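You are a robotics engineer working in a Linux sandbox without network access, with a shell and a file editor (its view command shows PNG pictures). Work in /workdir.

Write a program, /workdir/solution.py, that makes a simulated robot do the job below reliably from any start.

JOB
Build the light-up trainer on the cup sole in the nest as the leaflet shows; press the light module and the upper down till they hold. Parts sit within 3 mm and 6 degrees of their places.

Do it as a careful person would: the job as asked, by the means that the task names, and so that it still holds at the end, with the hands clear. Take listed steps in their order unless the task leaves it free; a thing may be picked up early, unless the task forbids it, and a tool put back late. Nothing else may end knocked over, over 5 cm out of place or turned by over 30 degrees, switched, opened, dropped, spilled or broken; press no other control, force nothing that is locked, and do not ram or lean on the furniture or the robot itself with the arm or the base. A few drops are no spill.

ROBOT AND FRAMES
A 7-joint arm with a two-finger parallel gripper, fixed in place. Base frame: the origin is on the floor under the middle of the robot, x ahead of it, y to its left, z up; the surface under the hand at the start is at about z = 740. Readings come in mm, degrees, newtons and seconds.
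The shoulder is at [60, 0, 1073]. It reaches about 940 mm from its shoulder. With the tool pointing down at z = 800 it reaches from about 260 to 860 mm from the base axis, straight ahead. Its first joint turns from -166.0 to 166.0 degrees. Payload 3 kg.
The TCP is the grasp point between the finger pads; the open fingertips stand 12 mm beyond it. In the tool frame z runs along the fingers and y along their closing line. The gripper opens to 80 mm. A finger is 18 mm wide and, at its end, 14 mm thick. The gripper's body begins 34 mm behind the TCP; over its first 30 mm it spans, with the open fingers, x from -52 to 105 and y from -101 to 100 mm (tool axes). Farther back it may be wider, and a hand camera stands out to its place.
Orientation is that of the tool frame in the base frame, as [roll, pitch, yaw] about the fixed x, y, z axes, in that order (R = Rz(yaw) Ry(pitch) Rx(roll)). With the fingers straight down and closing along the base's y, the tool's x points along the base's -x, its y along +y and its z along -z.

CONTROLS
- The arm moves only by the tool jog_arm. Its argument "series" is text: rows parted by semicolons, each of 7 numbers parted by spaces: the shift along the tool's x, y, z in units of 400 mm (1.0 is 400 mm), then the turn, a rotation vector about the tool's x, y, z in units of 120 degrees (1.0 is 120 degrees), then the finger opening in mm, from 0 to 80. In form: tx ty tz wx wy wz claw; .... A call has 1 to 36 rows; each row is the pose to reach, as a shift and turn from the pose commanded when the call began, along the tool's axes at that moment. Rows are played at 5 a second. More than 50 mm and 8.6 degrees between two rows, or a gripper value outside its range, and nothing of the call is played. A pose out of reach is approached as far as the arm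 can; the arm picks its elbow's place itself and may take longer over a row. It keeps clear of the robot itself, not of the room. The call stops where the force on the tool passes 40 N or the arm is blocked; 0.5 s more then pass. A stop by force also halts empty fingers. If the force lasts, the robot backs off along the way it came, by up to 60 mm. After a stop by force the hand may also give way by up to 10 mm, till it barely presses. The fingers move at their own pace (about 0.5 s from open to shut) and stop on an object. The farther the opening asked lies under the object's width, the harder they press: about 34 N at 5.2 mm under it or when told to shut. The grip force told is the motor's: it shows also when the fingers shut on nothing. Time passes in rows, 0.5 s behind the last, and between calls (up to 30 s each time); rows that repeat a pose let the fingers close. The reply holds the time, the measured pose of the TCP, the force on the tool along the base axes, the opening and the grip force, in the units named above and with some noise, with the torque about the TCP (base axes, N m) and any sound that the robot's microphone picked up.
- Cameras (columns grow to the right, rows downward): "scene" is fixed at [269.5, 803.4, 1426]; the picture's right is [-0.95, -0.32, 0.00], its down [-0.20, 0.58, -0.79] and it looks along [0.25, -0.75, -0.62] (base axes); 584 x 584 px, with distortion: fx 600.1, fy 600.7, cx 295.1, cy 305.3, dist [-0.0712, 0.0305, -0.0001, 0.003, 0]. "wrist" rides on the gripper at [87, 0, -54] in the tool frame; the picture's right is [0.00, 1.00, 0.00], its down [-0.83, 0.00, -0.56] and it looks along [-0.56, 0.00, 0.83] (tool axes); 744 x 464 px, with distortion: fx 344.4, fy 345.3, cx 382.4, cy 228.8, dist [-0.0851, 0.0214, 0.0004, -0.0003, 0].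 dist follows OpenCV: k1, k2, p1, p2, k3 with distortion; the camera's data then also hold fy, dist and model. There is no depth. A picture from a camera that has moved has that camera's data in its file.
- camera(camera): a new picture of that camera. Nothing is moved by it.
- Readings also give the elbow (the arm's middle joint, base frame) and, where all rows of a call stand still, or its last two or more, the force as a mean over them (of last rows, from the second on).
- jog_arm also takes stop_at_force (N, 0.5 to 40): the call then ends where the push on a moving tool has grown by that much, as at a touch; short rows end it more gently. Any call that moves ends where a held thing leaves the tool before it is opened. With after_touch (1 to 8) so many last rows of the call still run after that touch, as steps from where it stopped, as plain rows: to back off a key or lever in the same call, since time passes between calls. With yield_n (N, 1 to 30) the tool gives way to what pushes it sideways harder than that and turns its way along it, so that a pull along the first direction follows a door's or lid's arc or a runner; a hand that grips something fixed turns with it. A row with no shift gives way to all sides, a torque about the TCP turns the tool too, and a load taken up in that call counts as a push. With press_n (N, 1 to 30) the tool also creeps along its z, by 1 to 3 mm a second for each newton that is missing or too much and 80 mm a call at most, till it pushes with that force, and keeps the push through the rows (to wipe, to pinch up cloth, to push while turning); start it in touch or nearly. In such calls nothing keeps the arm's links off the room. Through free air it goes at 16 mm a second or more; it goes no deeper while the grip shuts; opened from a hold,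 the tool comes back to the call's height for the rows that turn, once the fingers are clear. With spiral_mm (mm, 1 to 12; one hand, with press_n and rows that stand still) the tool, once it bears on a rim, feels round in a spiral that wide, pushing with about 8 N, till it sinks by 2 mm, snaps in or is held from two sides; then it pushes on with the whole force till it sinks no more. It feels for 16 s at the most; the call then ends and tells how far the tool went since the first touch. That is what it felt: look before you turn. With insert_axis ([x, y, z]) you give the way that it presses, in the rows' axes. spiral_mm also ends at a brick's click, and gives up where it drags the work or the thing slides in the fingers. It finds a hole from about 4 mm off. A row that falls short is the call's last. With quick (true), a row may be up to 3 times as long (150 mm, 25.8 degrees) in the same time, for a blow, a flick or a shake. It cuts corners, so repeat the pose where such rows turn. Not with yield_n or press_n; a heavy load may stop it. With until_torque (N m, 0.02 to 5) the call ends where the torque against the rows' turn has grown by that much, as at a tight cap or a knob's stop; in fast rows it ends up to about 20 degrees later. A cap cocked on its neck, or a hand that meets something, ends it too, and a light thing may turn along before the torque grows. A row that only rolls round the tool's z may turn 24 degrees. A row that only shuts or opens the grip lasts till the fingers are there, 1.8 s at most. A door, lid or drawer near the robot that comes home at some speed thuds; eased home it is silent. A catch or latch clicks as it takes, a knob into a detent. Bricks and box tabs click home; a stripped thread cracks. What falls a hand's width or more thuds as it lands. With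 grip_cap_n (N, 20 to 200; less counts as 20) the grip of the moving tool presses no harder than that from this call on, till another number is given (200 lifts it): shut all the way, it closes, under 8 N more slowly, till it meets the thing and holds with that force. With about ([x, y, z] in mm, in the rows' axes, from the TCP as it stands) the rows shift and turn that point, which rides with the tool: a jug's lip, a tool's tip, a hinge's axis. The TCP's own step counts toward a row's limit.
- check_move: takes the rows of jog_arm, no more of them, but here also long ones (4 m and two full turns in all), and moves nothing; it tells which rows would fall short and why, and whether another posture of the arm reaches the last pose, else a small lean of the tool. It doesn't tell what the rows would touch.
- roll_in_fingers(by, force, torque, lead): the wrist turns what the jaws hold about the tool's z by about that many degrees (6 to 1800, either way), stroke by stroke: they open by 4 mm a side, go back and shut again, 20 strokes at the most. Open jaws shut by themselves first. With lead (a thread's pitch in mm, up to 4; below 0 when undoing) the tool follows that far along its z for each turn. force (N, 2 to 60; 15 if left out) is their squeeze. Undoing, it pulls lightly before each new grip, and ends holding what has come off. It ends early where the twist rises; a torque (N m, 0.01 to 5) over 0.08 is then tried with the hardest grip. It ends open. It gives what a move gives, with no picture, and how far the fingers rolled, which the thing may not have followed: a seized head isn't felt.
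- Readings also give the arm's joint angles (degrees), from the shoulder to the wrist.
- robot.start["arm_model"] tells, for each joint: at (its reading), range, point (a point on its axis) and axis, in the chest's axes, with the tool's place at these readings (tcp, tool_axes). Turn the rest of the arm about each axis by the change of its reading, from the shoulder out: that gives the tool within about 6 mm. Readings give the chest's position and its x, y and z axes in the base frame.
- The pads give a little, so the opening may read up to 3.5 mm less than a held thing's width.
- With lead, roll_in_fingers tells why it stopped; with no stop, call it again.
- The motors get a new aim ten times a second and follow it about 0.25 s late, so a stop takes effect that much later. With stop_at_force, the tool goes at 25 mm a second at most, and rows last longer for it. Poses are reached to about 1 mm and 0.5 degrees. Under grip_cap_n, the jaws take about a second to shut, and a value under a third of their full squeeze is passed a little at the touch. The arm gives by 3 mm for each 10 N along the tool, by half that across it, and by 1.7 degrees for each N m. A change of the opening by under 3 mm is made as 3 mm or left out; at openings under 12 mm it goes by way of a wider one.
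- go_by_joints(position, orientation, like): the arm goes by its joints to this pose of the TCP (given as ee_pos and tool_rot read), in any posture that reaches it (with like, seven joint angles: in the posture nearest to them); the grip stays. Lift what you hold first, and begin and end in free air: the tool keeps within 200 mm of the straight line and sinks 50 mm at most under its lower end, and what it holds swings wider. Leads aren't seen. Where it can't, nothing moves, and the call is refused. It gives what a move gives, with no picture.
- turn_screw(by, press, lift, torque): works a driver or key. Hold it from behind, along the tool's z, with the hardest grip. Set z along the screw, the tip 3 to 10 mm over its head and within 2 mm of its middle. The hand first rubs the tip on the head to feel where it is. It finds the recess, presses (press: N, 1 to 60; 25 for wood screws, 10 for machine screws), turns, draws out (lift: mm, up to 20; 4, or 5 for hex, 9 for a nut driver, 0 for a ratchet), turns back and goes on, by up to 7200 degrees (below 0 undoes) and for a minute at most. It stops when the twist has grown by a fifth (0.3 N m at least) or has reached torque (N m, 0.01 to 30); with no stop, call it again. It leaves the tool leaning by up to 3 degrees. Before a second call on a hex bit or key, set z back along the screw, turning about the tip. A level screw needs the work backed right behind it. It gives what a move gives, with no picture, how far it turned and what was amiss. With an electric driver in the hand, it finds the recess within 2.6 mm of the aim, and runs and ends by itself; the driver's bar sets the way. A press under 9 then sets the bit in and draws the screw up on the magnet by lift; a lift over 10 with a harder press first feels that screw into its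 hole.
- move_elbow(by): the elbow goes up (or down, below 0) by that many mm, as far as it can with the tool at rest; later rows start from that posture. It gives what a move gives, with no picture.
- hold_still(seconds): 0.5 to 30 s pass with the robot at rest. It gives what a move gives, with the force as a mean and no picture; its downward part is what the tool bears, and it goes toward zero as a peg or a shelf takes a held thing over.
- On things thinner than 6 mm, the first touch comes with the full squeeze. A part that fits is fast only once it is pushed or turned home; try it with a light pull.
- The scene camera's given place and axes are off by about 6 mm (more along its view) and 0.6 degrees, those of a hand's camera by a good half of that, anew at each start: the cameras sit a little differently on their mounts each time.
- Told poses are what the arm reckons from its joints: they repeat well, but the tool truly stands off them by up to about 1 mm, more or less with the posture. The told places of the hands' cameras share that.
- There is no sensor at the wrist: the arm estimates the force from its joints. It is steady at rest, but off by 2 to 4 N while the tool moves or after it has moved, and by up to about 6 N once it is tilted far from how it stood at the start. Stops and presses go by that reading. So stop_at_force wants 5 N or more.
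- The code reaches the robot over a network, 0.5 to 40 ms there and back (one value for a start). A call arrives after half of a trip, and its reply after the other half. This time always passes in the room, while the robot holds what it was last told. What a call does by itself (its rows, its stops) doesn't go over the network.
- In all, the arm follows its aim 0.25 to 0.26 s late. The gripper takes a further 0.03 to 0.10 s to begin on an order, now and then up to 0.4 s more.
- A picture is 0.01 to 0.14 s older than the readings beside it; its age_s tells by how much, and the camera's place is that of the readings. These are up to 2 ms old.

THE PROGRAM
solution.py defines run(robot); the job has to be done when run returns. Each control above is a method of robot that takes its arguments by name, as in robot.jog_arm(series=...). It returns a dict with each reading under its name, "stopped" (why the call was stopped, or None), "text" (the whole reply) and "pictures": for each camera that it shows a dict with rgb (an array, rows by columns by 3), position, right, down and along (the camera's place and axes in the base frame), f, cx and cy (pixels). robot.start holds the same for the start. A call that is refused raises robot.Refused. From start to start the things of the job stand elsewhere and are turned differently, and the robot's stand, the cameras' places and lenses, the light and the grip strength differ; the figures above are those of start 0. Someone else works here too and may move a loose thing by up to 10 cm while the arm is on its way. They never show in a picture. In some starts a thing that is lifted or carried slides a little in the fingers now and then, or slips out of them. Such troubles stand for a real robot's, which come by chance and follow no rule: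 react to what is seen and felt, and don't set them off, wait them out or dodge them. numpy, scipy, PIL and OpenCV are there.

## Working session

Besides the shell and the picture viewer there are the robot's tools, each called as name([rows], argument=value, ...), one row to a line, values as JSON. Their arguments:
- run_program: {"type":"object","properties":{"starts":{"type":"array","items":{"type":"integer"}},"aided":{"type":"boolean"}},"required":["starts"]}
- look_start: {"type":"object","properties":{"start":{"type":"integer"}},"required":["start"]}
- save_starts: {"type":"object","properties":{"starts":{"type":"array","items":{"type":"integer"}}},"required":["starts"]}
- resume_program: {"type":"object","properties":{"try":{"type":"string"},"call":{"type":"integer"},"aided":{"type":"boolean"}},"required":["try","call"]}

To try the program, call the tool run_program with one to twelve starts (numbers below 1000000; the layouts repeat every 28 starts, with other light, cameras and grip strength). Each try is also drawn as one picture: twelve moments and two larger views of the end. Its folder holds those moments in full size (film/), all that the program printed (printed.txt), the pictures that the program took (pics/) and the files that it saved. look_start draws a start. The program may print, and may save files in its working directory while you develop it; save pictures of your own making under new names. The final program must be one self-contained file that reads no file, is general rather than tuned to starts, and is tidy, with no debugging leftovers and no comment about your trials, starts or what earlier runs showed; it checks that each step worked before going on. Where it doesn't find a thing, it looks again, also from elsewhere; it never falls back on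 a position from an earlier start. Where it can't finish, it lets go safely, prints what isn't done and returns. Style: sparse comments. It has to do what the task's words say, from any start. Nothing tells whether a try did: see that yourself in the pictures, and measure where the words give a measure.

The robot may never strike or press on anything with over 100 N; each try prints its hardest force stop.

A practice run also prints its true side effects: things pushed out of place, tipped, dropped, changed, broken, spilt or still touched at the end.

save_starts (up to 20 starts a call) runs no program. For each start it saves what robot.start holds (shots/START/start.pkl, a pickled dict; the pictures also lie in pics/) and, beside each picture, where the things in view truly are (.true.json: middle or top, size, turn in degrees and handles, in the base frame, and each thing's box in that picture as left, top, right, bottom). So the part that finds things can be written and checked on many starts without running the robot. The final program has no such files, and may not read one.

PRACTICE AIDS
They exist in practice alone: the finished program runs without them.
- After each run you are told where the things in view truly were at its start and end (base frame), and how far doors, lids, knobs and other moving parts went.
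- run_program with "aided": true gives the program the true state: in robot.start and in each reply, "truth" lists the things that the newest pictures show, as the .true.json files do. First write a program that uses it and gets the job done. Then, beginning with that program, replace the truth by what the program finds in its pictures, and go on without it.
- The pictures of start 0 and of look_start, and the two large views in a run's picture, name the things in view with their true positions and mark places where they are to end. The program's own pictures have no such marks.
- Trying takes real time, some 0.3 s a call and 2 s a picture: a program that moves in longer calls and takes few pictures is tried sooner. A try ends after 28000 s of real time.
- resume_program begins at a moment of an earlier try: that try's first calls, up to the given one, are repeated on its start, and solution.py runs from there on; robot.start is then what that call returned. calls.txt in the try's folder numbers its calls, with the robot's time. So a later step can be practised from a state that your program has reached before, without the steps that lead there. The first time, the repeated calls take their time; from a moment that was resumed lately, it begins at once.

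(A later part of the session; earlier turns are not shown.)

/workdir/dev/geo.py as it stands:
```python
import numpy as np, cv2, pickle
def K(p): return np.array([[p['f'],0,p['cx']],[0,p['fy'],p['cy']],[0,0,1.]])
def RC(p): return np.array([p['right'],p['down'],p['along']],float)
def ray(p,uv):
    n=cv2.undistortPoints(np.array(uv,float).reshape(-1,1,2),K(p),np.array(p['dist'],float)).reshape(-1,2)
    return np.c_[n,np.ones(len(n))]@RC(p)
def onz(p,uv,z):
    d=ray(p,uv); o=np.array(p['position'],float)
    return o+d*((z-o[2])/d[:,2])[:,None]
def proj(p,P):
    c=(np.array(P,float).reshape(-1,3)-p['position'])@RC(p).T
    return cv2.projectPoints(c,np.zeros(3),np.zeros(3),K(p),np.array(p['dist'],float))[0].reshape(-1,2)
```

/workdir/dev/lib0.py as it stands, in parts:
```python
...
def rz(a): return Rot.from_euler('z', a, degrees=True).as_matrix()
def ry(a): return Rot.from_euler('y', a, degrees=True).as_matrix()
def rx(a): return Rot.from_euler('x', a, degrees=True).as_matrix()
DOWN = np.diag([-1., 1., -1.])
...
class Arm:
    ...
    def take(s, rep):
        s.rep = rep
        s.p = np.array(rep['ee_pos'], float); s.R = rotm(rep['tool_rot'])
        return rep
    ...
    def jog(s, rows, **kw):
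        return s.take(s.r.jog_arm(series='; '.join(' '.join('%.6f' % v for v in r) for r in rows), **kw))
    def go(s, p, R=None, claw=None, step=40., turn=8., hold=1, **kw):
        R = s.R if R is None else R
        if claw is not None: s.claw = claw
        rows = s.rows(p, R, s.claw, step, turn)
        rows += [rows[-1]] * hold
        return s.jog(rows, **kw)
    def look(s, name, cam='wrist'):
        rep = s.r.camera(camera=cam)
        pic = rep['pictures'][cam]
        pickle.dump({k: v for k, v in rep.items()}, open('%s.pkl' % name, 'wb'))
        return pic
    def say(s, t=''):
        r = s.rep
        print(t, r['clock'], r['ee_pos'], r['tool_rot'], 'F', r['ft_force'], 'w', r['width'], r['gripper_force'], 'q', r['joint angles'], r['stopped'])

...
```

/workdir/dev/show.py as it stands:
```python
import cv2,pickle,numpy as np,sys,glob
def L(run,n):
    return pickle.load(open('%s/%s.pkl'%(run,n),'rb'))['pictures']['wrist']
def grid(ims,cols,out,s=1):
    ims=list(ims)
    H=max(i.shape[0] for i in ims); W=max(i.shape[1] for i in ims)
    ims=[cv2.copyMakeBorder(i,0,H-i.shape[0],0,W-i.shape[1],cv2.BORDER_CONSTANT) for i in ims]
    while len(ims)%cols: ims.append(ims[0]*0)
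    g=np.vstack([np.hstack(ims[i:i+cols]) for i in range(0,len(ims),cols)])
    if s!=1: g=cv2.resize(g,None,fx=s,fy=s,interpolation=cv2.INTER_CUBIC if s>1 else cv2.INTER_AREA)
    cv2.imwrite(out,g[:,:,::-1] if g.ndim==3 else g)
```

View /workdir/dev/a.png

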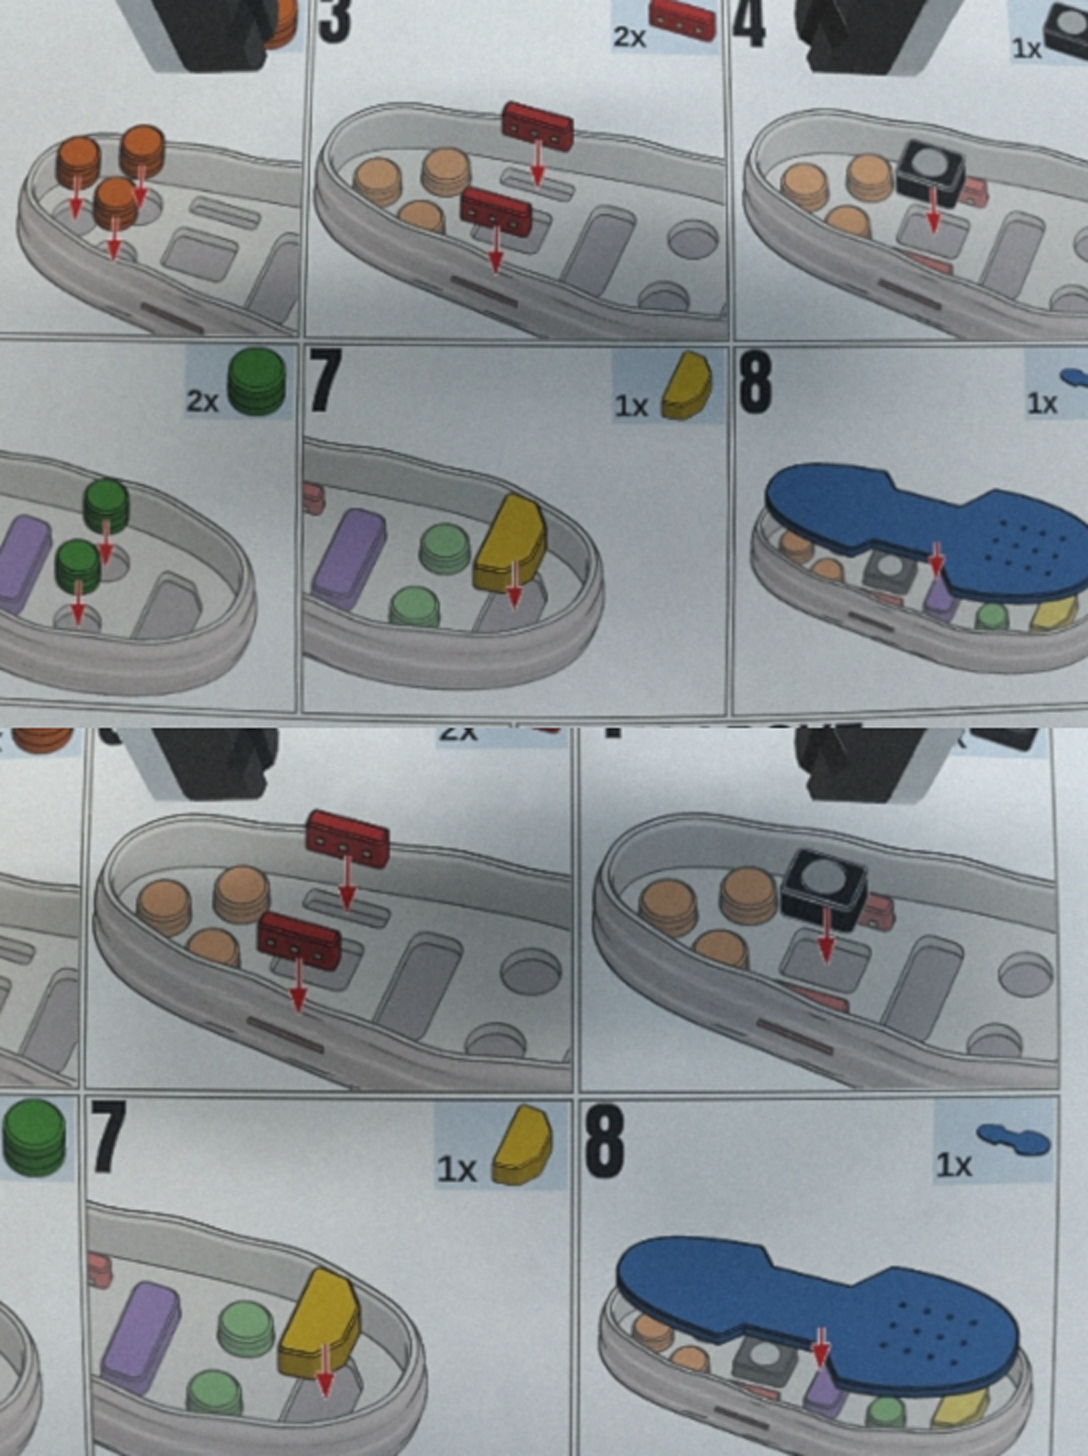

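View /workdir/dev/b.png

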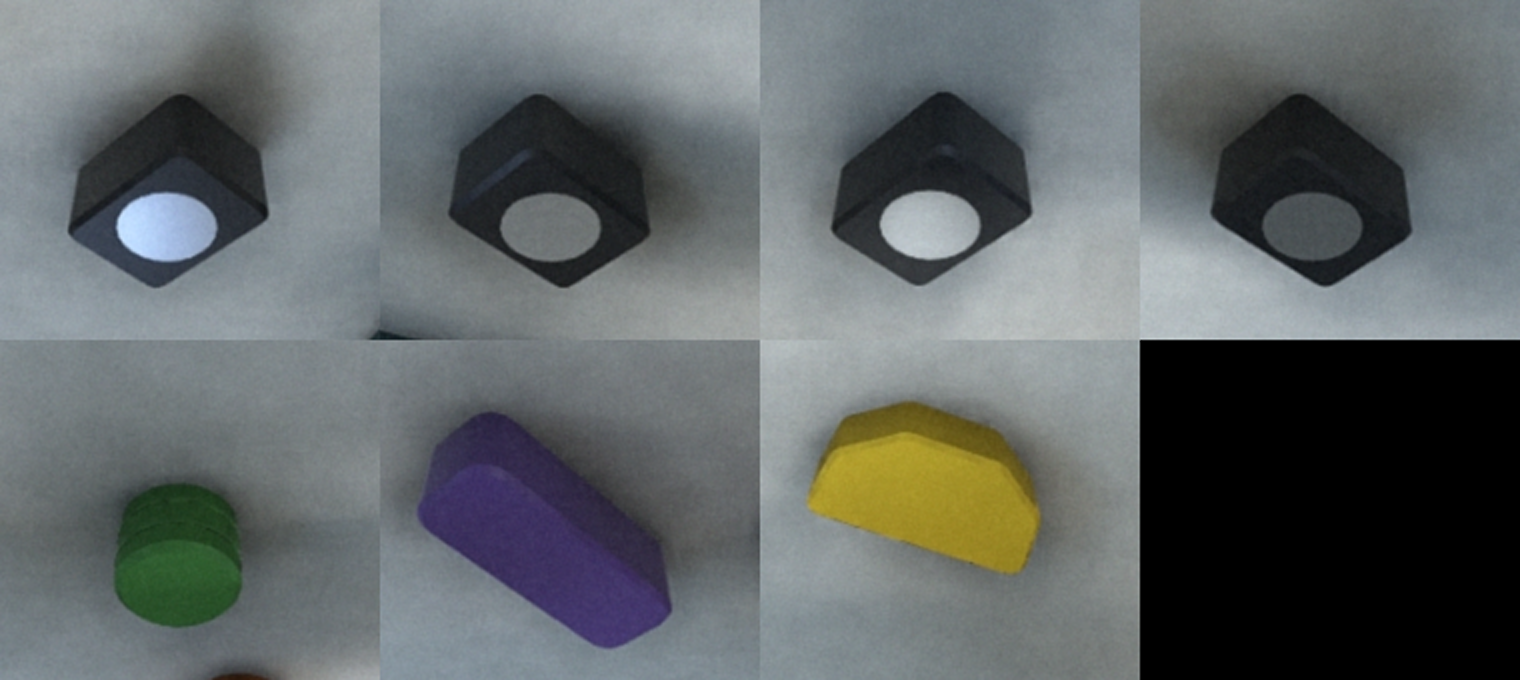

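View /workdir/dev/c.png

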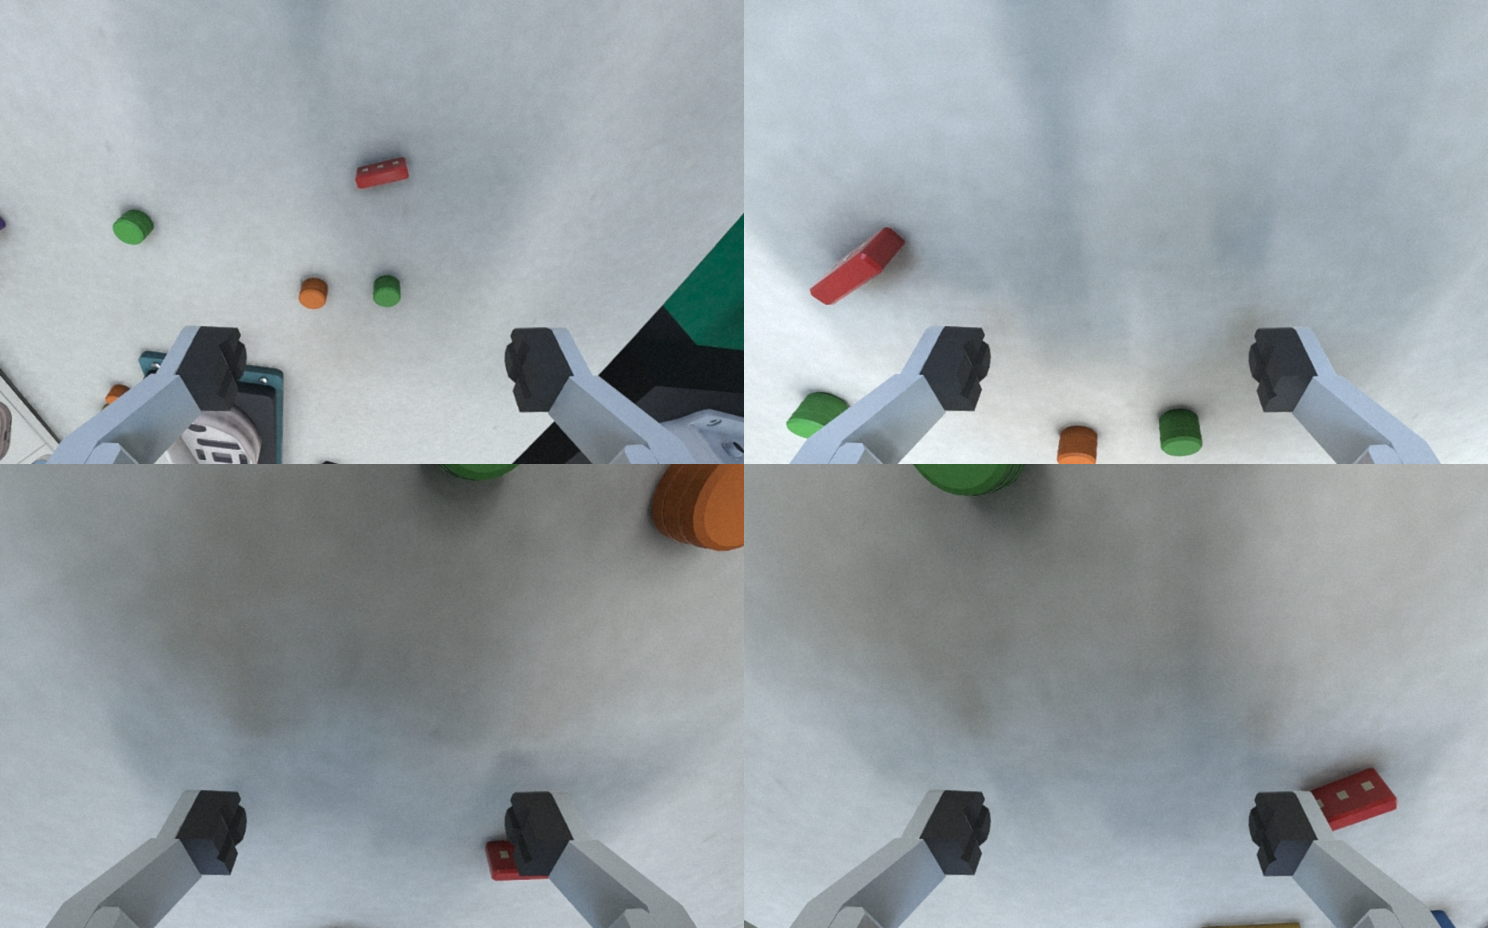

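```bash
cd /workdir; cat > dev/t1.py <<'E'
import sys; sys.path.insert(0,'dev')
from show import *
from geo import *
r='runs/005_start0'
def rect(p,c,yaw,z,w,h,s):
    u,v=np.meshgrid((np.arange(int(w*s))+.5)/s-w/2,h/2-(np.arange(int(h*s))+.5)/s)
    a=np.radians(yaw)
    P=np.stack([c[0]+u*np.cos(a)-v*np.sin(a),c[1]+u*np.sin(a)+v*np.cos(a),u*0+z],-1)
    uv=proj(p,P).reshape(u.shape+(2,)).astype(np.float32)
    return cv2.remap(p['rgb'],uv[...,0],uv[...,1],cv2.INTER_CUBIC)
if __name__=='__main__':
    grid([rect(L(r,'cal%02d'%k),(611,47),-90,760,300,150,3) for k in (0,4,8,12,14,15)],2,'dev/a.png')
E
python3 dev/t1.py
```

```text
(no output)
```

View /workdir/dev/a.png

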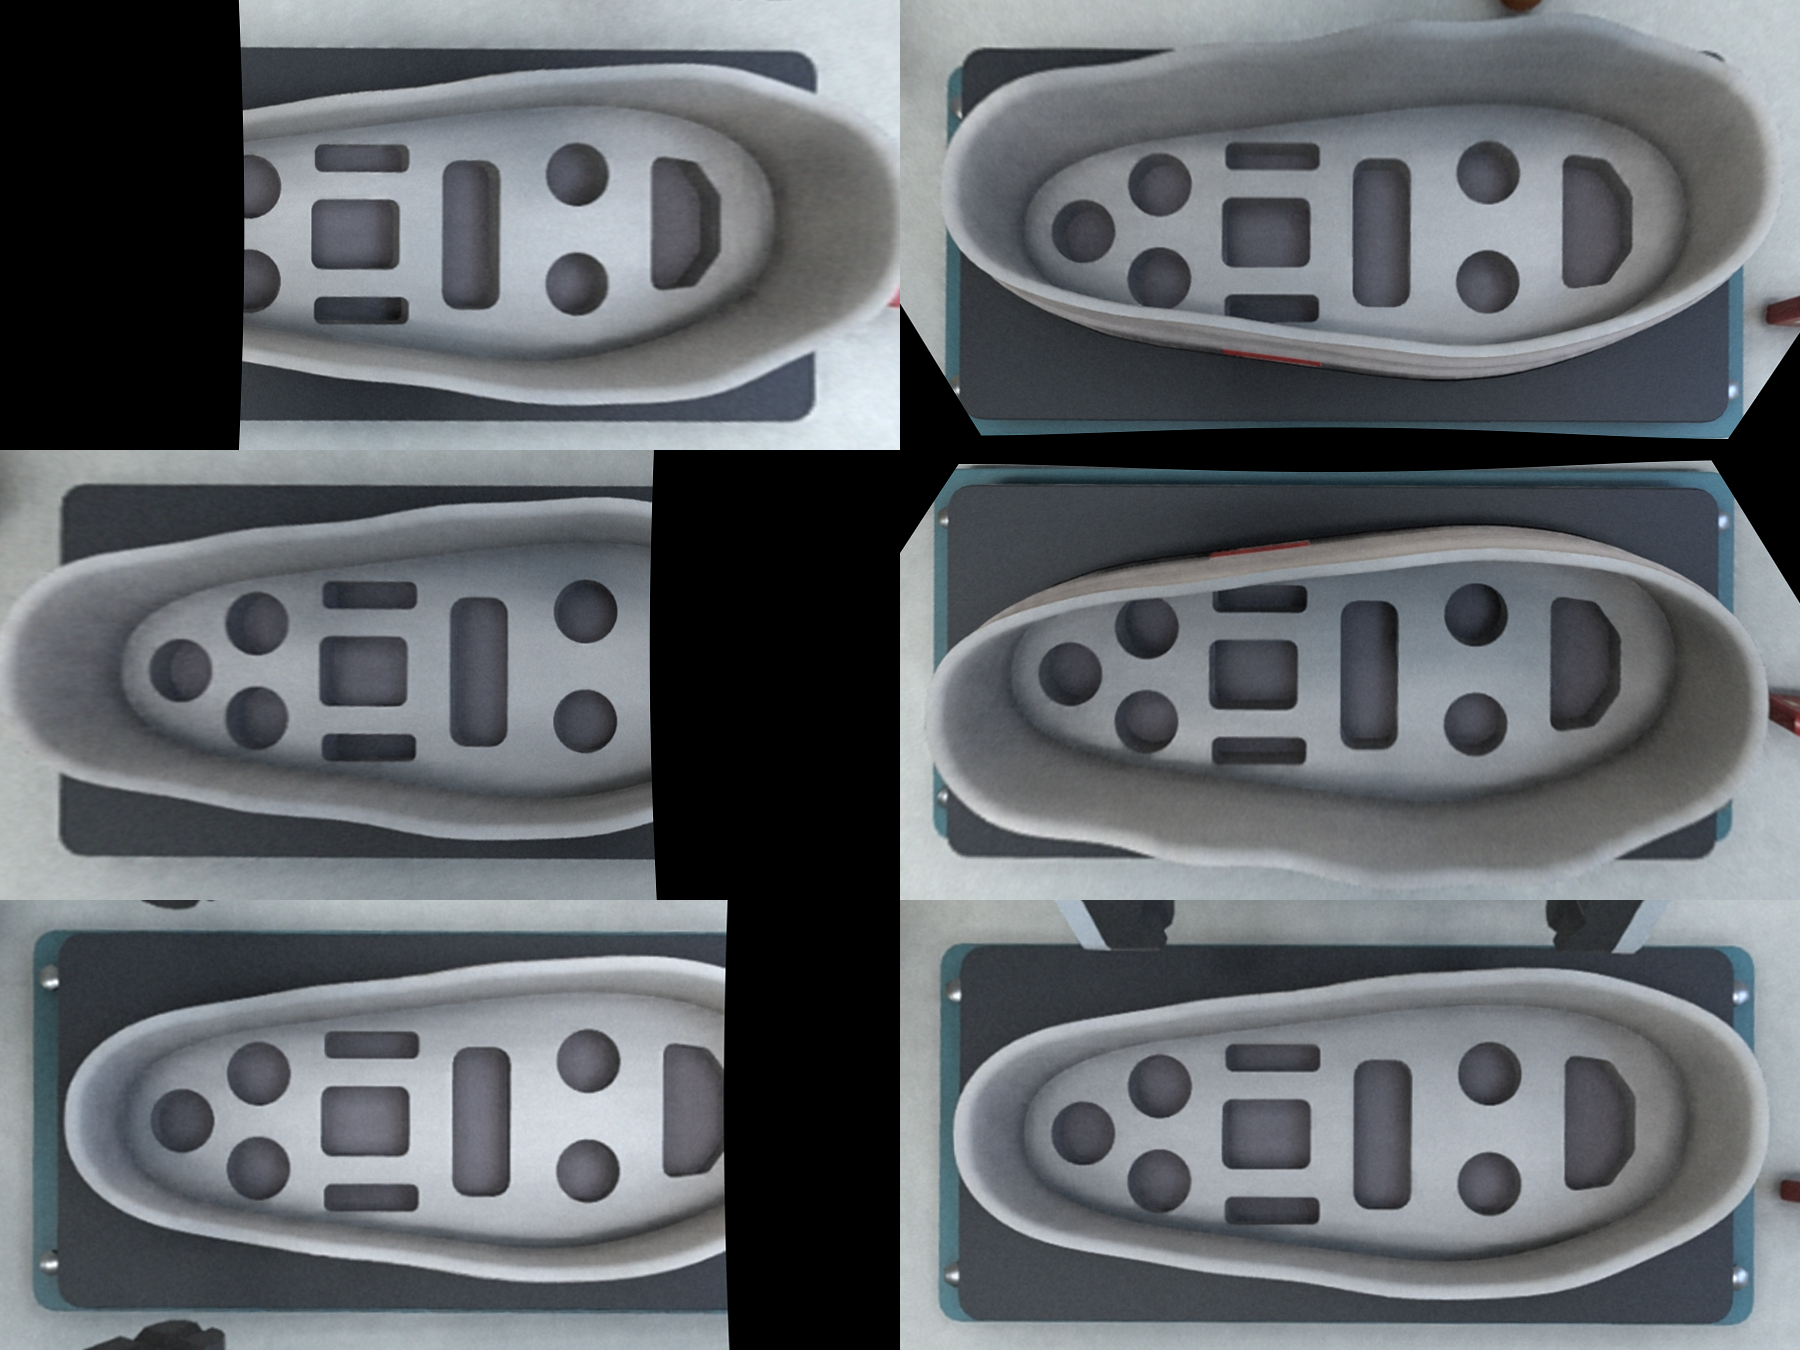

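```bash
cd /workdir; cat > dev/ba.py <<'E'
import sys; sys.path.insert(0,'dev')
from show import *
from lib0 import *
from scipy.optimize import least_squares
from scipy.ndimage import map_coordinates, gaussian_filter
class V:
    def __init__(s,p):
        s.pic=p; s.p0=np.array(p['position'],float)
        s.R0=Rot.from_matrix(np.array([p['right'],p['down'],p['along']],float).T).as_matrix()
        s.g=gaussian_filter(p['rgb'].astype(float).mean(2),0.7)
    def pose(s,cal,dv=np.zeros(6)):
        R=s.R0@Rot.from_rotvec(cal[3:6],degrees=True).as_matrix(); p=s.p0+s.R0@cal[:3]
        return Rot.from_rotvec(dv[3:],degrees=True).as_matrix()@R, p+dv[:3]
    def proj(s,P,cal,dv=np.zeros(6)):
        R,p=s.pose(cal,dv); c=(P-p)@R; x,y=c[:,0]/c[:,2],c[:,1]/c[:,2]
        k1,k2,p1,p2,k3=s.pic['dist']; r=x*x+y*y
        f=s.pic['f']; fy=s.pic['fy']; cx=s.pic['cx']; cy=s.pic['cy']
        if len(cal)>6: f=f+cal[6]; fy=fy+cal[6]; cx=cx+cal[7]; cy=cy+cal[8]; k1=k1+cal[9]*.01
        d=1+k1*r+k2*r*r
        return np.c_[(x*d+2*p1*x*y+p2*(r+2*x*x))*f+cx,(y*d+p1*(r+2*y*y)+2*p2*x*y)*fy+cy]
def circ(q,n=24):
    a=np.arange(n)*2*np.pi/n; N=np.c_[np.cos(a),np.sin(a)]
    return q[:2]+N*q[2]/2,N
def poly(v,ts=(.25,.4,.6,.75)):
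    P=[];N=[]
    for a,b in zip(v,np.roll(v,-1,0)):
        d=(b-a)/np.linalg.norm(b-a)
        for t in ts: P.append(a+(b-a)*t); N.append([d[1],-d[0]])
    return np.array(P),np.array(N)
def rect(q): return poly(q[:2]+np.array([[-1,-1],[1,-1],[1,1],[-1,1]])*q[2:4]/2,(.3,.38,.46,.54,.62,.7))
G=[(circ,[-89,-2.7,21]),(circ,[-63.3,13,21]),(circ,[-63.7,-18.7,21]),(rect,[-25.7,22.3,31.3,9.2]),(rect,[-26,-28.7,31.3,9.2]),(rect,[-28,-3,29.2,23.2]),(rect,[11,-3.3,19,49.5]),(circ,[46.7,17.3,21]),(circ,[46.3,-19.7,21]),
 (lambda q:poly(q.reshape(-1,2)),[71.3,23.2,71.3,-21.8,83,-20.5,91.5,-13,95,-1,94.7,9.5,85.5,21.3])]
G[-1]=(G[-1][0],[71.3,23.2,71.3,-21.8,85,-20,94.7,-8,94.7,9.5,85.5,21.3])
g0=np.concatenate([g for _,g in G]).astype(float)
def model(g):
    i=0;P=[];N=[]
    for f,q in G:
        a,b=f(g[i:i+len(q)]); i+=len(q); P.append(a);N.append(b)
    return np.vstack(P),np.vstack(N)
def world(P,s): return np.c_[P,np.zeros(len(P))]@rz(s[3]).T+s[:3]
def search(v,uv,n,w):
    t=np.arange(-w,w+.01,.25)
    S=uv[:,None]+n[:,None]*t[None,:,None]
    I=map_coordinates(v.g,[S[...,1],S[...,0]],order=1,cval=np.nan)
    D=I[:,4:]-I[:,:-4]; tt=t[2:-2]
    ok=np.isfinite(D).all(1); D=np.nan_to_num(D)
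    k=D.argmax(1); ok&=(k>1)&(k<len(tt)-2)&(D.max(1)>5)
    W=np.clip(D-.6*D.max(1,keepdims=True),0,None)*(abs(tt[None]-tt[k][:,None])<1.6)
    off=(W*tt).sum(1)/(W.sum(1)+1e-9)
    return uv+n*off[:,None],ok
if __name__=='__main__':
    r='runs/005_start0'
    Vs=[V(L(r,'cal%02d'%k)) for k in range(18)]
    cal=np.zeros(6); s=np.array([611,47,760,-90.]); g=g0.copy(); dv=np.zeros((18,6))
    for it,w in enumerate([12,10,8,6,4,3,2.5,2.5,2.5]):
        P,N=model(g); obs=[]
        for v,d in zip(Vs,dv):
            uv=v.proj(world(P,s),cal,d); n=v.proj(world(P+N*.3,s),cal,d)-uv
            tg=v.proj(world(P+N[:,::-1]*[.3,-.3],s),cal,d)-uv
            m=np.c_[tg[:,1],-tg[:,0]]; m*=np.sign((m*n).sum(1))[:,None]; m/=np.linalg.norm(m,axis=1)[:,None]
            e,ok=search(v,uv,m,w); obs.append((e[ok],m[ok],ok))
        free=it>=4
        if it==8 and len(sys.argv)>1: cal=np.r_[cal,0,0,0,0]
        nc=len(cal)
        def res(x):
            c=x[:nc]; ss=x[nc:nc+4]; gg=x[nc+4:nc+4+len(g)] if free else g; dd=x[nc+4+len(g):].reshape(-1,6) if free else dv
            W=world(model(gg)[0],ss)
            R=[((v.proj(W[ok],c,d)-e)*m).sum(1)/.3 for v,d,(e,m,ok) in zip(Vs,dd,obs)]
            R=[np.sign(a)*np.sqrt(2*np.log1p(a*a/2)) for a in R]
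            return np.concatenate(R+[(dd/[.05,.05,.05,.01,.01,.01]).ravel(),(gg-g0)/5,(ss-[611,47,760,-90])/[.1,.1,100,.02] if free else []])
        x=np.r_[cal,s,g,dv.ravel()] if free else np.r_[cal,s]
        o=least_squares(res,x,max_nfev=8); x=o.x
        cal=x[:nc]; s=x[nc:nc+4]
        if free: g=x[nc+4:nc+4+len(g)]; dv=x[nc+4+len(g):].reshape(-1,6)
        print(w,cal.round(2),s.round(2),np.median(abs(o.fun))*.3,sum(len(a[0]) for a in obs))
    i=0
    for f,q in G: print(g[i:i+len(q)].round(2)); i+=len(q)
    print(dv.round(2))
    pickle.dump((cal,s,g,dv),open('dev/ba0.pkl','wb'))
E
time python3 dev/ba.py 1
```

```text
12 [ 1.23  0.79 -1.04 -0.42  0.41 -0.51] [612.95  49.31 761.28 -89.38] 0.35236661360075305 3906
10 [ 1.31  0.64 -1.02 -0.45  0.4  -0.55] [612.93  49.33 761.28 -89.32] 0.29672693551820345 4011
8 [ 1.32  0.64 -1.02 -0.45  0.4  -0.55] [612.93  49.33 761.28 -89.33] 0.2955917630954786 4013
6 [ 1.31  0.65 -1.03 -0.45  0.4  -0.55] [612.93  49.33 761.28 -89.33] 0.2943916675917755 4014
4 [ 1.74  1.19  1.65 -0.16  0.19 -0.27] [611.01  47.02 761.6  -89.99] 0.07700304993788877 4008
3 [ 1.73  1.19  1.64 -0.16  0.2  -0.28] [611.01  47.02 761.6  -89.99] 0.07423125881059697 4001
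2.5 [ 1.73  1.19  1.64 -0.16  0.2  -0.28] [611.01  47.02 761.59 -89.99] 0.07386482575850767 3999
2.5 [ 1.73  1.19  1.64 -0.16  0.2  -0.28] [611.01  47.02 761.59 -89.99] 0.07367859431780859 3999
2.5 [ 1.66  1.13  1.73 -0.14  0.17 -0.29 -0.59 -0.33 -0.35 -0.12] [611.01  47.01 761.57 -89.99] 0.07247310701869501 3999
[-89.76  -1.33  20.86]
[-64.71  14.22  20.84]
[-64.67 -16.81  20.84]
[-27.67  23.77  30.99   9.02]
[-27.63 -26.25  31.02   9.01]
[-29.66  -1.24  29.02  23.01]
[ 8.37 -1.19 18.99 49.03]
[43.34 18.86 20.8 ]
[ 43.4  -17.16  20.81]
[ 67.84  25.34  67.91 -19.57  82.66 -17.65  90.93  -6.16  90.89  12.03
  82.61  23.43]
[[-0.06 -0.07  0.1  -0.02  0.01 -0.  ]
 [ 0.01 -0.03  0.04 -0.01 -0.    0.  ]
 [-0.03  0.02  0.    0.    0.    0.  ]
 [-0.11 -0.02  0.03 -0.01  0.01 -0.  ]
 [ 0.01 -0.04  0.17 -0.   -0.01  0.  ]
 [-0.01 -0.09  0.01 -0.01  0.   -0.01]
 [ 0.06  0.04  0.01  0.01 -0.01 -0.  ]
 [ 0.09  0.08 -0.11 -0.   -0.01  0.  ]
 [-0.06 -0.04 -0.05 -0.01  0.    0.01]
 [ 0.06 -0.06 -0.03 -0.01 -0.01  0.  ]
 [-0.14 -0.01 -0.02 -0.    0.02  0.  ]
 [-0.04 -0.14 -0.17 -0.02 -0.    0.  ]
 [ 0.06  0.05 -0.05  0.   -0.01 -0.01]
 [ 0.01  0.12 -0.02  0.01 -0.   -0.02]
 [-0.03 -0.03  0.05 -0.01  0.    0.  ]
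 [ 0.12  0.09  0.06  0.01 -0.01 -0.  ]
 [-0.04  0.01  0.06 -0.   -0.    0.  ]
 [ 0.1   0.1  -0.06  0.01 -0.01 -0.  ]]
real	0m11.622s
user	0m15.851s
sys	0m0.284s
```

```bash
cd /workdir; cat > dev/t2.py <<'E'
import sys; sys.path.insert(0,'dev')
from ba import *
cal,s,g,dv=pickle.load(open('dev/ba0.pkl','rb')); cal=cal[:6]*0+[1.73,1.19,1.64,-0.16,0.2,-0.28]
S=s.copy(); S[:2]+=rz(s[3])[:2,:2]@[-.65,-1.23]
def rectv(v,S,z,x0,x1,y0,y1,k,gridstep=10):
    u,w=np.meshgrid(x0+np.arange(int((x1-x0)*k))/k,y1-np.arange(int((y1-y0)*k))/k)
    P=world(np.c_[u.ravel(),w.ravel()],S); P[:,2]=z
    uv=v.proj(P,cal).reshape(u.shape+(2,)).astype(np.float32)
    im=cv2.remap(v.pic['rgb'],uv[...,0],uv[...,1],cv2.INTER_CUBIC)
    for x in range(int(np.ceil(x0/gridstep))*gridstep,int(x1),gridstep):
        for y in range(int(np.ceil(y0/gridstep))*gridstep,int(y1),gridstep):
            cv2.circle(im,(int((x-x0)*k),int((y1-y)*k)),2 if x%50==0 and y%50==0 else 1,(255,0,0) if x and y else (255,255,0),-1)
    return im
if __name__=='__main__':
    r='runs/005_start0'
    a=V(L(r,'cal15')); b=V(L(r,'cal05')); c=V(L(r,'cal13'))
    grid([rectv(a,S,761.6,-150,150,-75,75,5),rectv(a,S,782,-150,150,-75,75,5)],1,'dev/a.png')
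E
python3 dev/t2.py
```

```text
(no output)
```

View /workdir/dev/a.png

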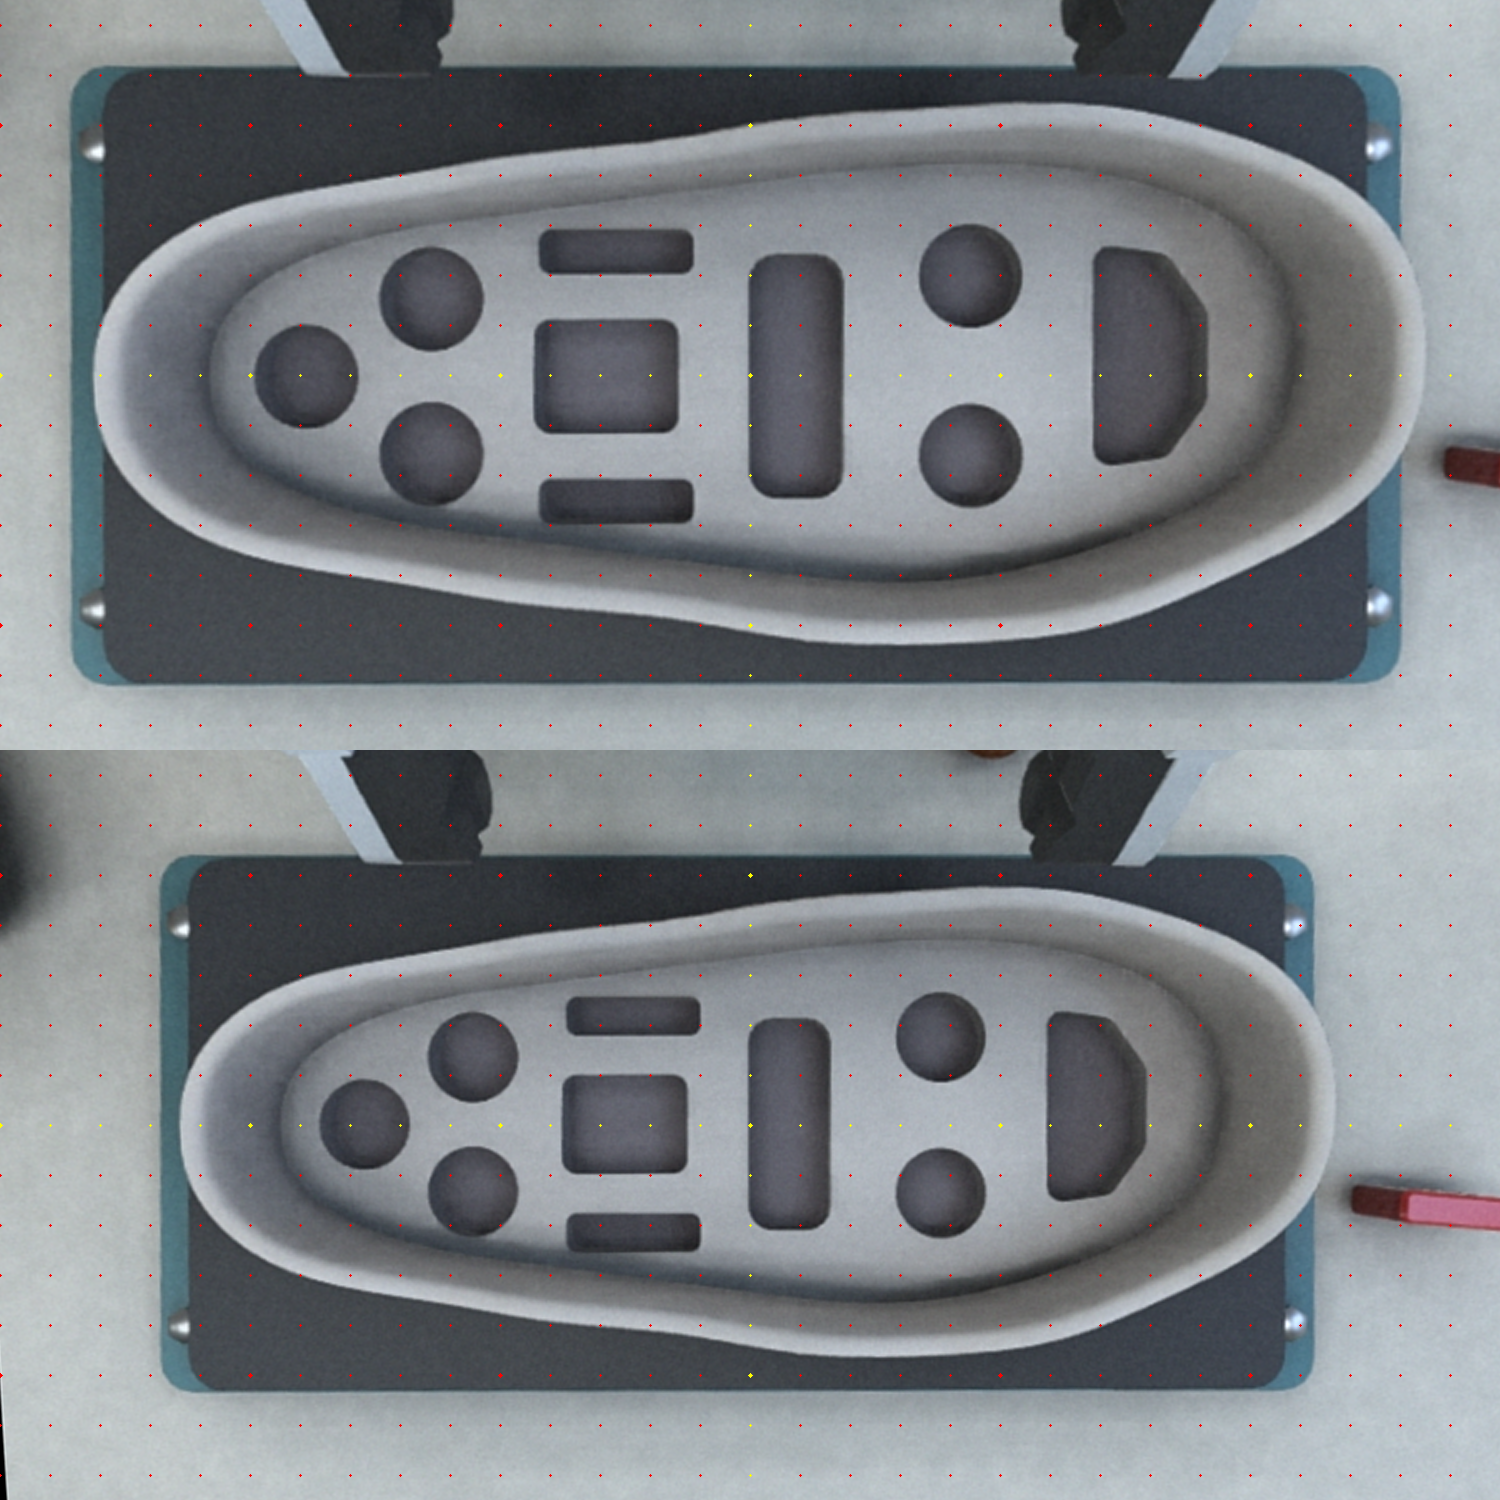

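```bash
cd /workdir; cat dev/lib0.py > solution.py; cat >> solution.py <<'E'

def view(a, name, tgt, yaw, h, tilt=0, back=0, roll=0):
    R = rz(yaw) @ ry(tilt) @ rx(roll) @ DOWN
    p = np.array(tgt, float) - R @ np.array([back, 0, h])
    a.go(p, R, hold=2); a.look(name)

def elbow(a):
    a.take(a.r.move_elbow(by=300)); a.say('elbow %s' % a.rep['elbow'])

def run(robot):
    a = Arm(robot)
    a.go([560, 200, 1000], DOWN); a.say()
    U = (675, 348, 775)
    k = 0
    for yaw in (-80, -35, 10, 55, 100, 145, 190, 225):
        for h, tilt in ((140, -20), (110, 10))[::1 if k % 4 == 0 else -1]:
            if yaw >= 145 and tilt > 0: tilt = 0
            view(a, 'up%02d' % k, U, yaw, h, tilt, back=10); k += 1
        if yaw in (55, 190): elbow(a)
    view(a, 'mid0', (471, 299, 745), 180, 120, -30, back=10)
    view(a, 'mid1', (471, 299, 745), 90, 140, -10, back=10)
    view(a, 'mid2', (471, 299, 745), 0, 120, -30, back=10)
    view(a, 'mid3', (471, 299, 745), 0, 100, 0, back=10)
    elbow(a)
    for w in (60, 40, 30, 20, 10, 0):
        a.go(a.p, claw=w, hold=4); a.say('w%d' % w); a.look('w%d' % w)
    T = np.array([521, -209, 800.])
    a.go(T, DOWN, claw=30)
    for i in range(5):
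        a.say('servo'); a.go(T, DOWN, hold=2)
    for d in (0.3, 0.3, 0.3, -0.3, -0.3, -0.3, 1, -1):
        a.jog([np.r_[d / 400, 0, 0, 0, 0, 0, 30]] * 2); a.say('step %s' % d)
    print(a.rep['text'])
    print(robot.check_move(series='-2 0 0 0 0 0 30')['text'])
E
```

```text
(no output)
```

run_program(starts=[0], aided=true)

```text
start 0: the program ran to its end; ended at 76 s after 71 calls; force stops 0; side effects: none; picture: runs/006_start0/film.png
truly, at the start (base frame, mm): heel pod middle [715.0, -16.0, 747.0], turned -103.0 degrees; heel pod middle [791.0, -176.0, 747.0], turned 96.0 degrees; heel pod middle [521.0, -209.0, 747.0], turned 138.0 degrees; forefoot pod middle [468.0, -222.0, 747.0], turned -56.0 degrees; forefoot pod middle [645.0, -246.0, 747.0], turned -31.0 degrees; light bar middle [589.0, -125.0, 747.0], turned 85.0 degrees; light bar middle [489.0, -314.0, 747.0], turned -155.0 degrees; arch support middle [769.0, -222.0, 747.0], turned -67.0 degrees; toe pad middle [741.0, 45.0, 748.0], turned 159.0 degrees; midsole middle [471.0, 299.0, 744.0], turned 91.0 degrees; light module middle [481.0, 123.0, 747.0], turned 67.0 degrees; lasted upper middle [675.0, 348.0, 774.0], turned 114.0 degrees; side ring middle [549.0, -560.0, 750.0], turned -92.0 degrees
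truly, at the end (base frame, mm): heel pod middle [715.0, -16.0, 747.0], turned -103.0 degrees; heel pod middle [791.0, -176.0, 747.0], turned 96.0 degrees; heel pod middle [521.0, -209.0, 747.0], turned 138.0 degrees; forefoot pod middle [468.0, -222.0, 747.0], turned -56.0 degrees; forefoot pod middle [645.0, -246.0, 747.0], turned -31.0 degrees; light bar middle [589.0, -125.0, 747.0], turned 85.0 degrees; light bar middle [489.0, -314.0, 747.0], turned -155.0 degrees; arch support middle [769.0, -222.0, 747.0], turned -67.0 degrees; toe pad middle [741.0, 45.0, 748.0], turned 159.0 degrees; midsole middle [471.0, 299.0, 744.0], turned 91.0 degrees; light module middle [481.0, 123.0, 747.0], turned 67.0 degrees; lasted upper middle [675.0, 348.0, 774.0], turned 114.0 degrees; cup sole middle [611.0, 47.0, 766.0], turned -90.0 degrees; side ring middle [549.0, -560.0, 750.0], turned -92.0 degrees; side ring middle [646.0, -560.0, 750.0], turned -88.0 degrees; mould lid middle [773.0, -535.0, 757.0], turned -92.0 degrees
299.1, 844.9] [180.0, -0.4, -179.8] F [-1.1, 0.1, -0.4] w 0.0 26.6 q [54.5, 18.4, -18.1, 133.7, 11.9, 29.6, 26.6] None
servo 63.1 [519.5, -209.2, 798.7] [179.8, 0.0, 179.7] F [-0.1, 1.0, -0.9] w 30.1 0.1 q [1.3, 25.2, -22.7, 134.6, 24.3, 23.9, -41.6] None
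servo 64.2 [521.4, -208.5, 800.7] [179.9, 0.1, -179.7] F [-0.7, 0.3, 0.4] w 30.1 0.0 q [1.4, 25.0, -22.8, 134.4, 23.9, 24.2, -41.7] None
servo 65.3 [520.4, -208.7, 799.6] [-179.6, 0.2, 179.8] F [-1.1, 1.3, 0.6] w 30.1 0.1 q [1.7, 25.1, -23.0, 134.8, 23.9, 23.4, -41.1] None
servo 66.4 [521.5, -209.5, 799.3] [179.9, 0.1, 179.7] F [-1.0, 0.6, 0.5] w 30.1 0.0 q [1.3, 25.2, -22.7, 134.2, 24.1, 24.1, -41.4] None
servo 67.5 [520.7, -209.2, 800.9] [179.9, 0.1, -179.8] F [-1.6, -0.1, -0.6] w 30.1 0.0 q [1.3, 25.0, -22.8, 134.5, 23.9, 24.2, -41.8] None
step 0.3 69.6 [521.1, -209.3, 799.6] [-180.0, -0.4, -179.8] F [-2.2, 0.8, -1.1] w 30.1 0.0 q [1.7, 25.2, -23.1, 134.2, 23.3, 24.5, -41.2] None
step 0.3 70.5 [521.1, -209.3, 799.5] [-180.0, -0.4, -179.8] F [-2.2, 0.9, -1.1] w 30.1 0.0 q [1.7, 25.3, -23.1, 134.2, 23.3, 24.5, -41.2] None
step 0.3 71.4 [521.1, -209.3, 799.5] [-180.0, -0.4, -179.8] F [-2.1, 0.8, -1.1] w 30.1 0.1 q [1.7, 25.3, -23.1, 134.2, 23.3, 24.5, -41.2] None
step -0.3 72.3 [521.1, -209.3, 799.5] [-180.0, -0.4, -179.8] F [-2.2, 1.0, -1.1] w 30.1 0.0 q [1.7, 25.3, -23.1, 134.2, 23.3, 24.5, -41.2] None
step -0.3 73.2 [521.1, -209.3, 799.5] [-180.0, -0.4, -179.8] F [-2.2, 0.8, -1.1] w 30.1 0.1 q [1.7, 25.3, -23.1, 134.2, 23.3, 24.5, -41.2] None
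step -0.3 74.2 [521.1, -209.3, 799.5] [-180.0, -0.4, -179.8] F [-2.2, 0.8, -1.1] w 30.1 0.2 q [1.7, 25.3, -23.1, 134.2, 23.3, 24.5, -41.2] None
step 1 75.1 [521.1, -209.3, 799.5] [-180.0, -0.4, -179.8] F [-2.2, 0.8, -1.1] w 30.1 0.0 q [1.7, 25.3, -23.1, 134.2, 23.3, 24.5, -41.2] None
step -1 76.0 [521.1, -209.3, 799.5] [-180.0, -0.4, -179.8] F [-2.2, 0.8, -1.2] w 30.1 0.1 q [1.7, 25.3, -23.1, 134.2, 23.3, 24.5, -41.2] None
clock: 76.0
ee_pos: [521.1, -209.3, 799.5]
tool_rot: [-180.0, -0.4, -179.8]
ft_force: [-2.2, 0.8, -1.2]
torque: [-0.02, -0.27, -0.1]
width: 30.1
gripper_force: 0.1
joint angles: [1.7, 25.3, -23.1, 134.2, 23.3, 24.5, -41.2]
elbow: [264.1, -25.9, 1326.1]
joints allow a turn about the tool's z of: [190.0, -230.0]
chest position: [-0.1, 0.2, 1072.9]
chest axes: [[1.0, 0.0, 0.0], [0.0, 1.0, 0.0], [0.0, 0.0, 1.0]]
would fall short: row 1 (row 1: the arm is stretched; short by 486.0 mm and 0.0 degrees; no clear posture reaches the last pose from here)
```

```bash
cd /workdir; cut -c1-220 runs/006_start0/printed.txt
```

```text
 3.8 [559.9, 199.8, 1000.0] [-179.9, -0.1, 180.0] F [-0.9, 0.7, -0.5] w 80.0 0.1 q [-19.0, 4.2, 41.2, 125.7, -3.6, 51.3, 24.4] None
elbow [264.0, 71.0, 1318.0] 21.3 [652.8, 316.4, 909.8] [-179.9, 20.3, -124.9] F [-0.1, 0.2, 0.1] w 80.0 0.0 q [13.8, 27.1, 14.2, 113.4, 8.6, 22.6, -37.0] None
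elbow [300.1, 103.9, 1269.0] 33.9 [665.1, 346.3, 885.2] [179.8, -0.1, 9.8] F [-0.6, 0.7, -0.5] w 80.0 0.1 q [19.5, 38.8, 12.4, 91.0, -10.2, 51.3, -154.2] None
elbow [182.0, 127.0, 1348.1] 49.4 [481.4, 299.0, 844.9] [180.0, -0.4, -179.8] F [-1.1, 0.3, -0.3] w 80.0 0.0 q [54.4, 18.4, -18.0, 133.7, 11.9, 29.6, 26.6] None
w60 51.1 [481.3, 299.1, 844.9] [180.0, -0.4, -179.8] F [-1.0, 0.2, -0.3] w 60.2 0.0 q [54.5, 18.4, -18.1, 133.7, 11.9, 29.6, 26.6] None
w40 52.8 [481.3, 299.1, 845.0] [180.0, -0.4, -179.8] F [-1.0, 0.3, -0.4] w 40.0 0.0 q [54.5, 18.4, -18.1, 133.7, 11.9, 29.6, 26.6] None
w30 54.5 [481.3, 299.1, 844.9] [180.0, -0.4, -179.8] F [-1.0, 0.2, -0.3] w 30.1 0.0 q [54.5, 18.4, -18.1, 133.7, 11.9, 29.6, 26.6] None
w20 56.1 [481.3, 299.1, 844.9] [180.0, -0.4, -179.8] F [-1.0, 0.2, -0.3] w 19.8 0.0 q [54.5, 18.4, -18.1, 133.7, 11.9, 29.6, 26.6] None
w10 58.0 [481.3, 299.1, 844.9] [180.0, -0.4, -179.8] F [-1.1, 0.1, -0.3] w 9.9 0.1 q [54.5, 18.4, -18.1, 133.7, 11.9, 29.6, 26.6] None
w0 59.8 [481.3, 299.1, 844.9] [180.0, -0.4, -179.8] F [-1.1, 0.1, -0.4] w 0.0 26.6 q [54.5, 18.4, -18.1, 133.7, 11.9, 29.6, 26.6] None
servo 63.1 [519.5, -209.2, 798.7] [179.8, 0.0, 179.7] F [-0.1, 1.0, -0.9] w 30.1 0.1 q [1.3, 25.2, -22.7, 134.6, 24.3, 23.9, -41.6] None
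servo 64.2 [521.4, -208.5, 800.7] [179.9, 0.1, -179.7] F [-0.7, 0.3, 0.4] w 30.1 0.0 q [1.4, 25.0, -22.8, 134.4, 23.9, 24.2, -41.7] None
servo 65.3 [520.4, -208.7, 799.6] [-179.6, 0.2, 179.8] F [-1.1, 1.3, 0.6] w 30.1 0.1 q [1.7, 25.1, -23.0, 134.8, 23.9, 23.4, -41.1] None
servo 66.4 [521.5, -209.5, 799.3] [179.9, 0.1, 179.7] F [-1.0, 0.6, 0.5] w 30.1 0.0 q [1.3, 25.2, -22.7, 134.2, 24.1, 24.1, -41.4] None
servo 67.5 [520.7, -209.2, 800.9] [179.9, 0.1, -179.8] F [-1.6, -0.1, -0.6] w 30.1 0.0 q [1.3, 25.0, -22.8, 134.5, 23.9, 24.2, -41.8] None
step 0.3 69.6 [521.1, -209.3, 799.6] [-180.0, -0.4, -179.8] F [-2.2, 0.8, -1.1] w 30.1 0.0 q [1.7, 25.2, -23.1, 134.2, 23.3, 24.5, -41.2] None
step 0.3 70.5 [521.1, -209.3, 799.5] [-180.0, -0.4, -179.8] F [-2.2, 0.9, -1.1] w 30.1 0.0 q [1.7, 25.3, -23.1, 134.2, 23.3, 24.5, -41.2] None
step 0.3 71.4 [521.1, -209.3, 799.5] [-180.0, -0.4, -179.8] F [-2.1, 0.8, -1.1] w 30.1 0.1 q [1.7, 25.3, -23.1, 134.2, 23.3, 24.5, -41.2] None
step -0.3 72.3 [521.1, -209.3, 799.5] [-180.0, -0.4, -179.8] F [-2.2, 1.0, -1.1] w 30.1 0.0 q [1.7, 25.3, -23.1, 134.2, 23.3, 24.5, -41.2] None
step -0.3 73.2 [521.1, -209.3, 799.5] [-180.0, -0.4, -179.8] F [-2.2, 0.8, -1.1] w 30.1 0.1 q [1.7, 25.3, -23.1, 134.2, 23.3, 24.5, -41.2] None
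step -0.3 74.2 [521.1, -209.3, 799.5] [-180.0, -0.4, -179.8] F [-2.2, 0.8, -1.1] w 30.1 0.2 q [1.7, 25.3, -23.1, 134.2, 23.3, 24.5, -41.2] None
step 1 75.1 [521.1, -209.3, 799.5] [-180.0, -0.4, -179.8] F [-2.2, 0.8, -1.1] w 30.1 0.0 q [1.7, 25.3, -23.1, 134.2, 23.3, 24.5, -41.2] None
step -1 76.0 [521.1, -209.3, 799.5] [-180.0, -0.4, -179.8] F [-2.2, 0.8, -1.2] w 30.1 0.1 q [1.7, 25.3, -23.1, 134.2, 23.3, 24.5, -41.2] None
clock: 76.0
ee_pos: [521.1, -209.3, 799.5]
tool_rot: [-180.0, -0.4, -179.8]
ft_force: [-2.2, 0.8, -1.2]
torque: [-0.02, -0.27, -0.1]
width: 30.1
gripper_force: 0.1
joint angles: [1.7, 25.3, -23.1, 134.2, 23.3, 24.5, -41.2]
elbow: [264.1, -25.9, 1326.1]
joints allow a turn about the tool's z of: [190.0, -230.0]
chest position: [-0.1, 0.2, 1072.9]
chest axes: [[1.0, 0.0, 0.0], [0.0, 1.0, 0.0], [0.0, 0.0, 1.0]]
would fall short: row 1 (row 1: the arm is stretched; short by 486.0 mm and 0.0 degrees; no clear posture reaches the last pose from here)
```

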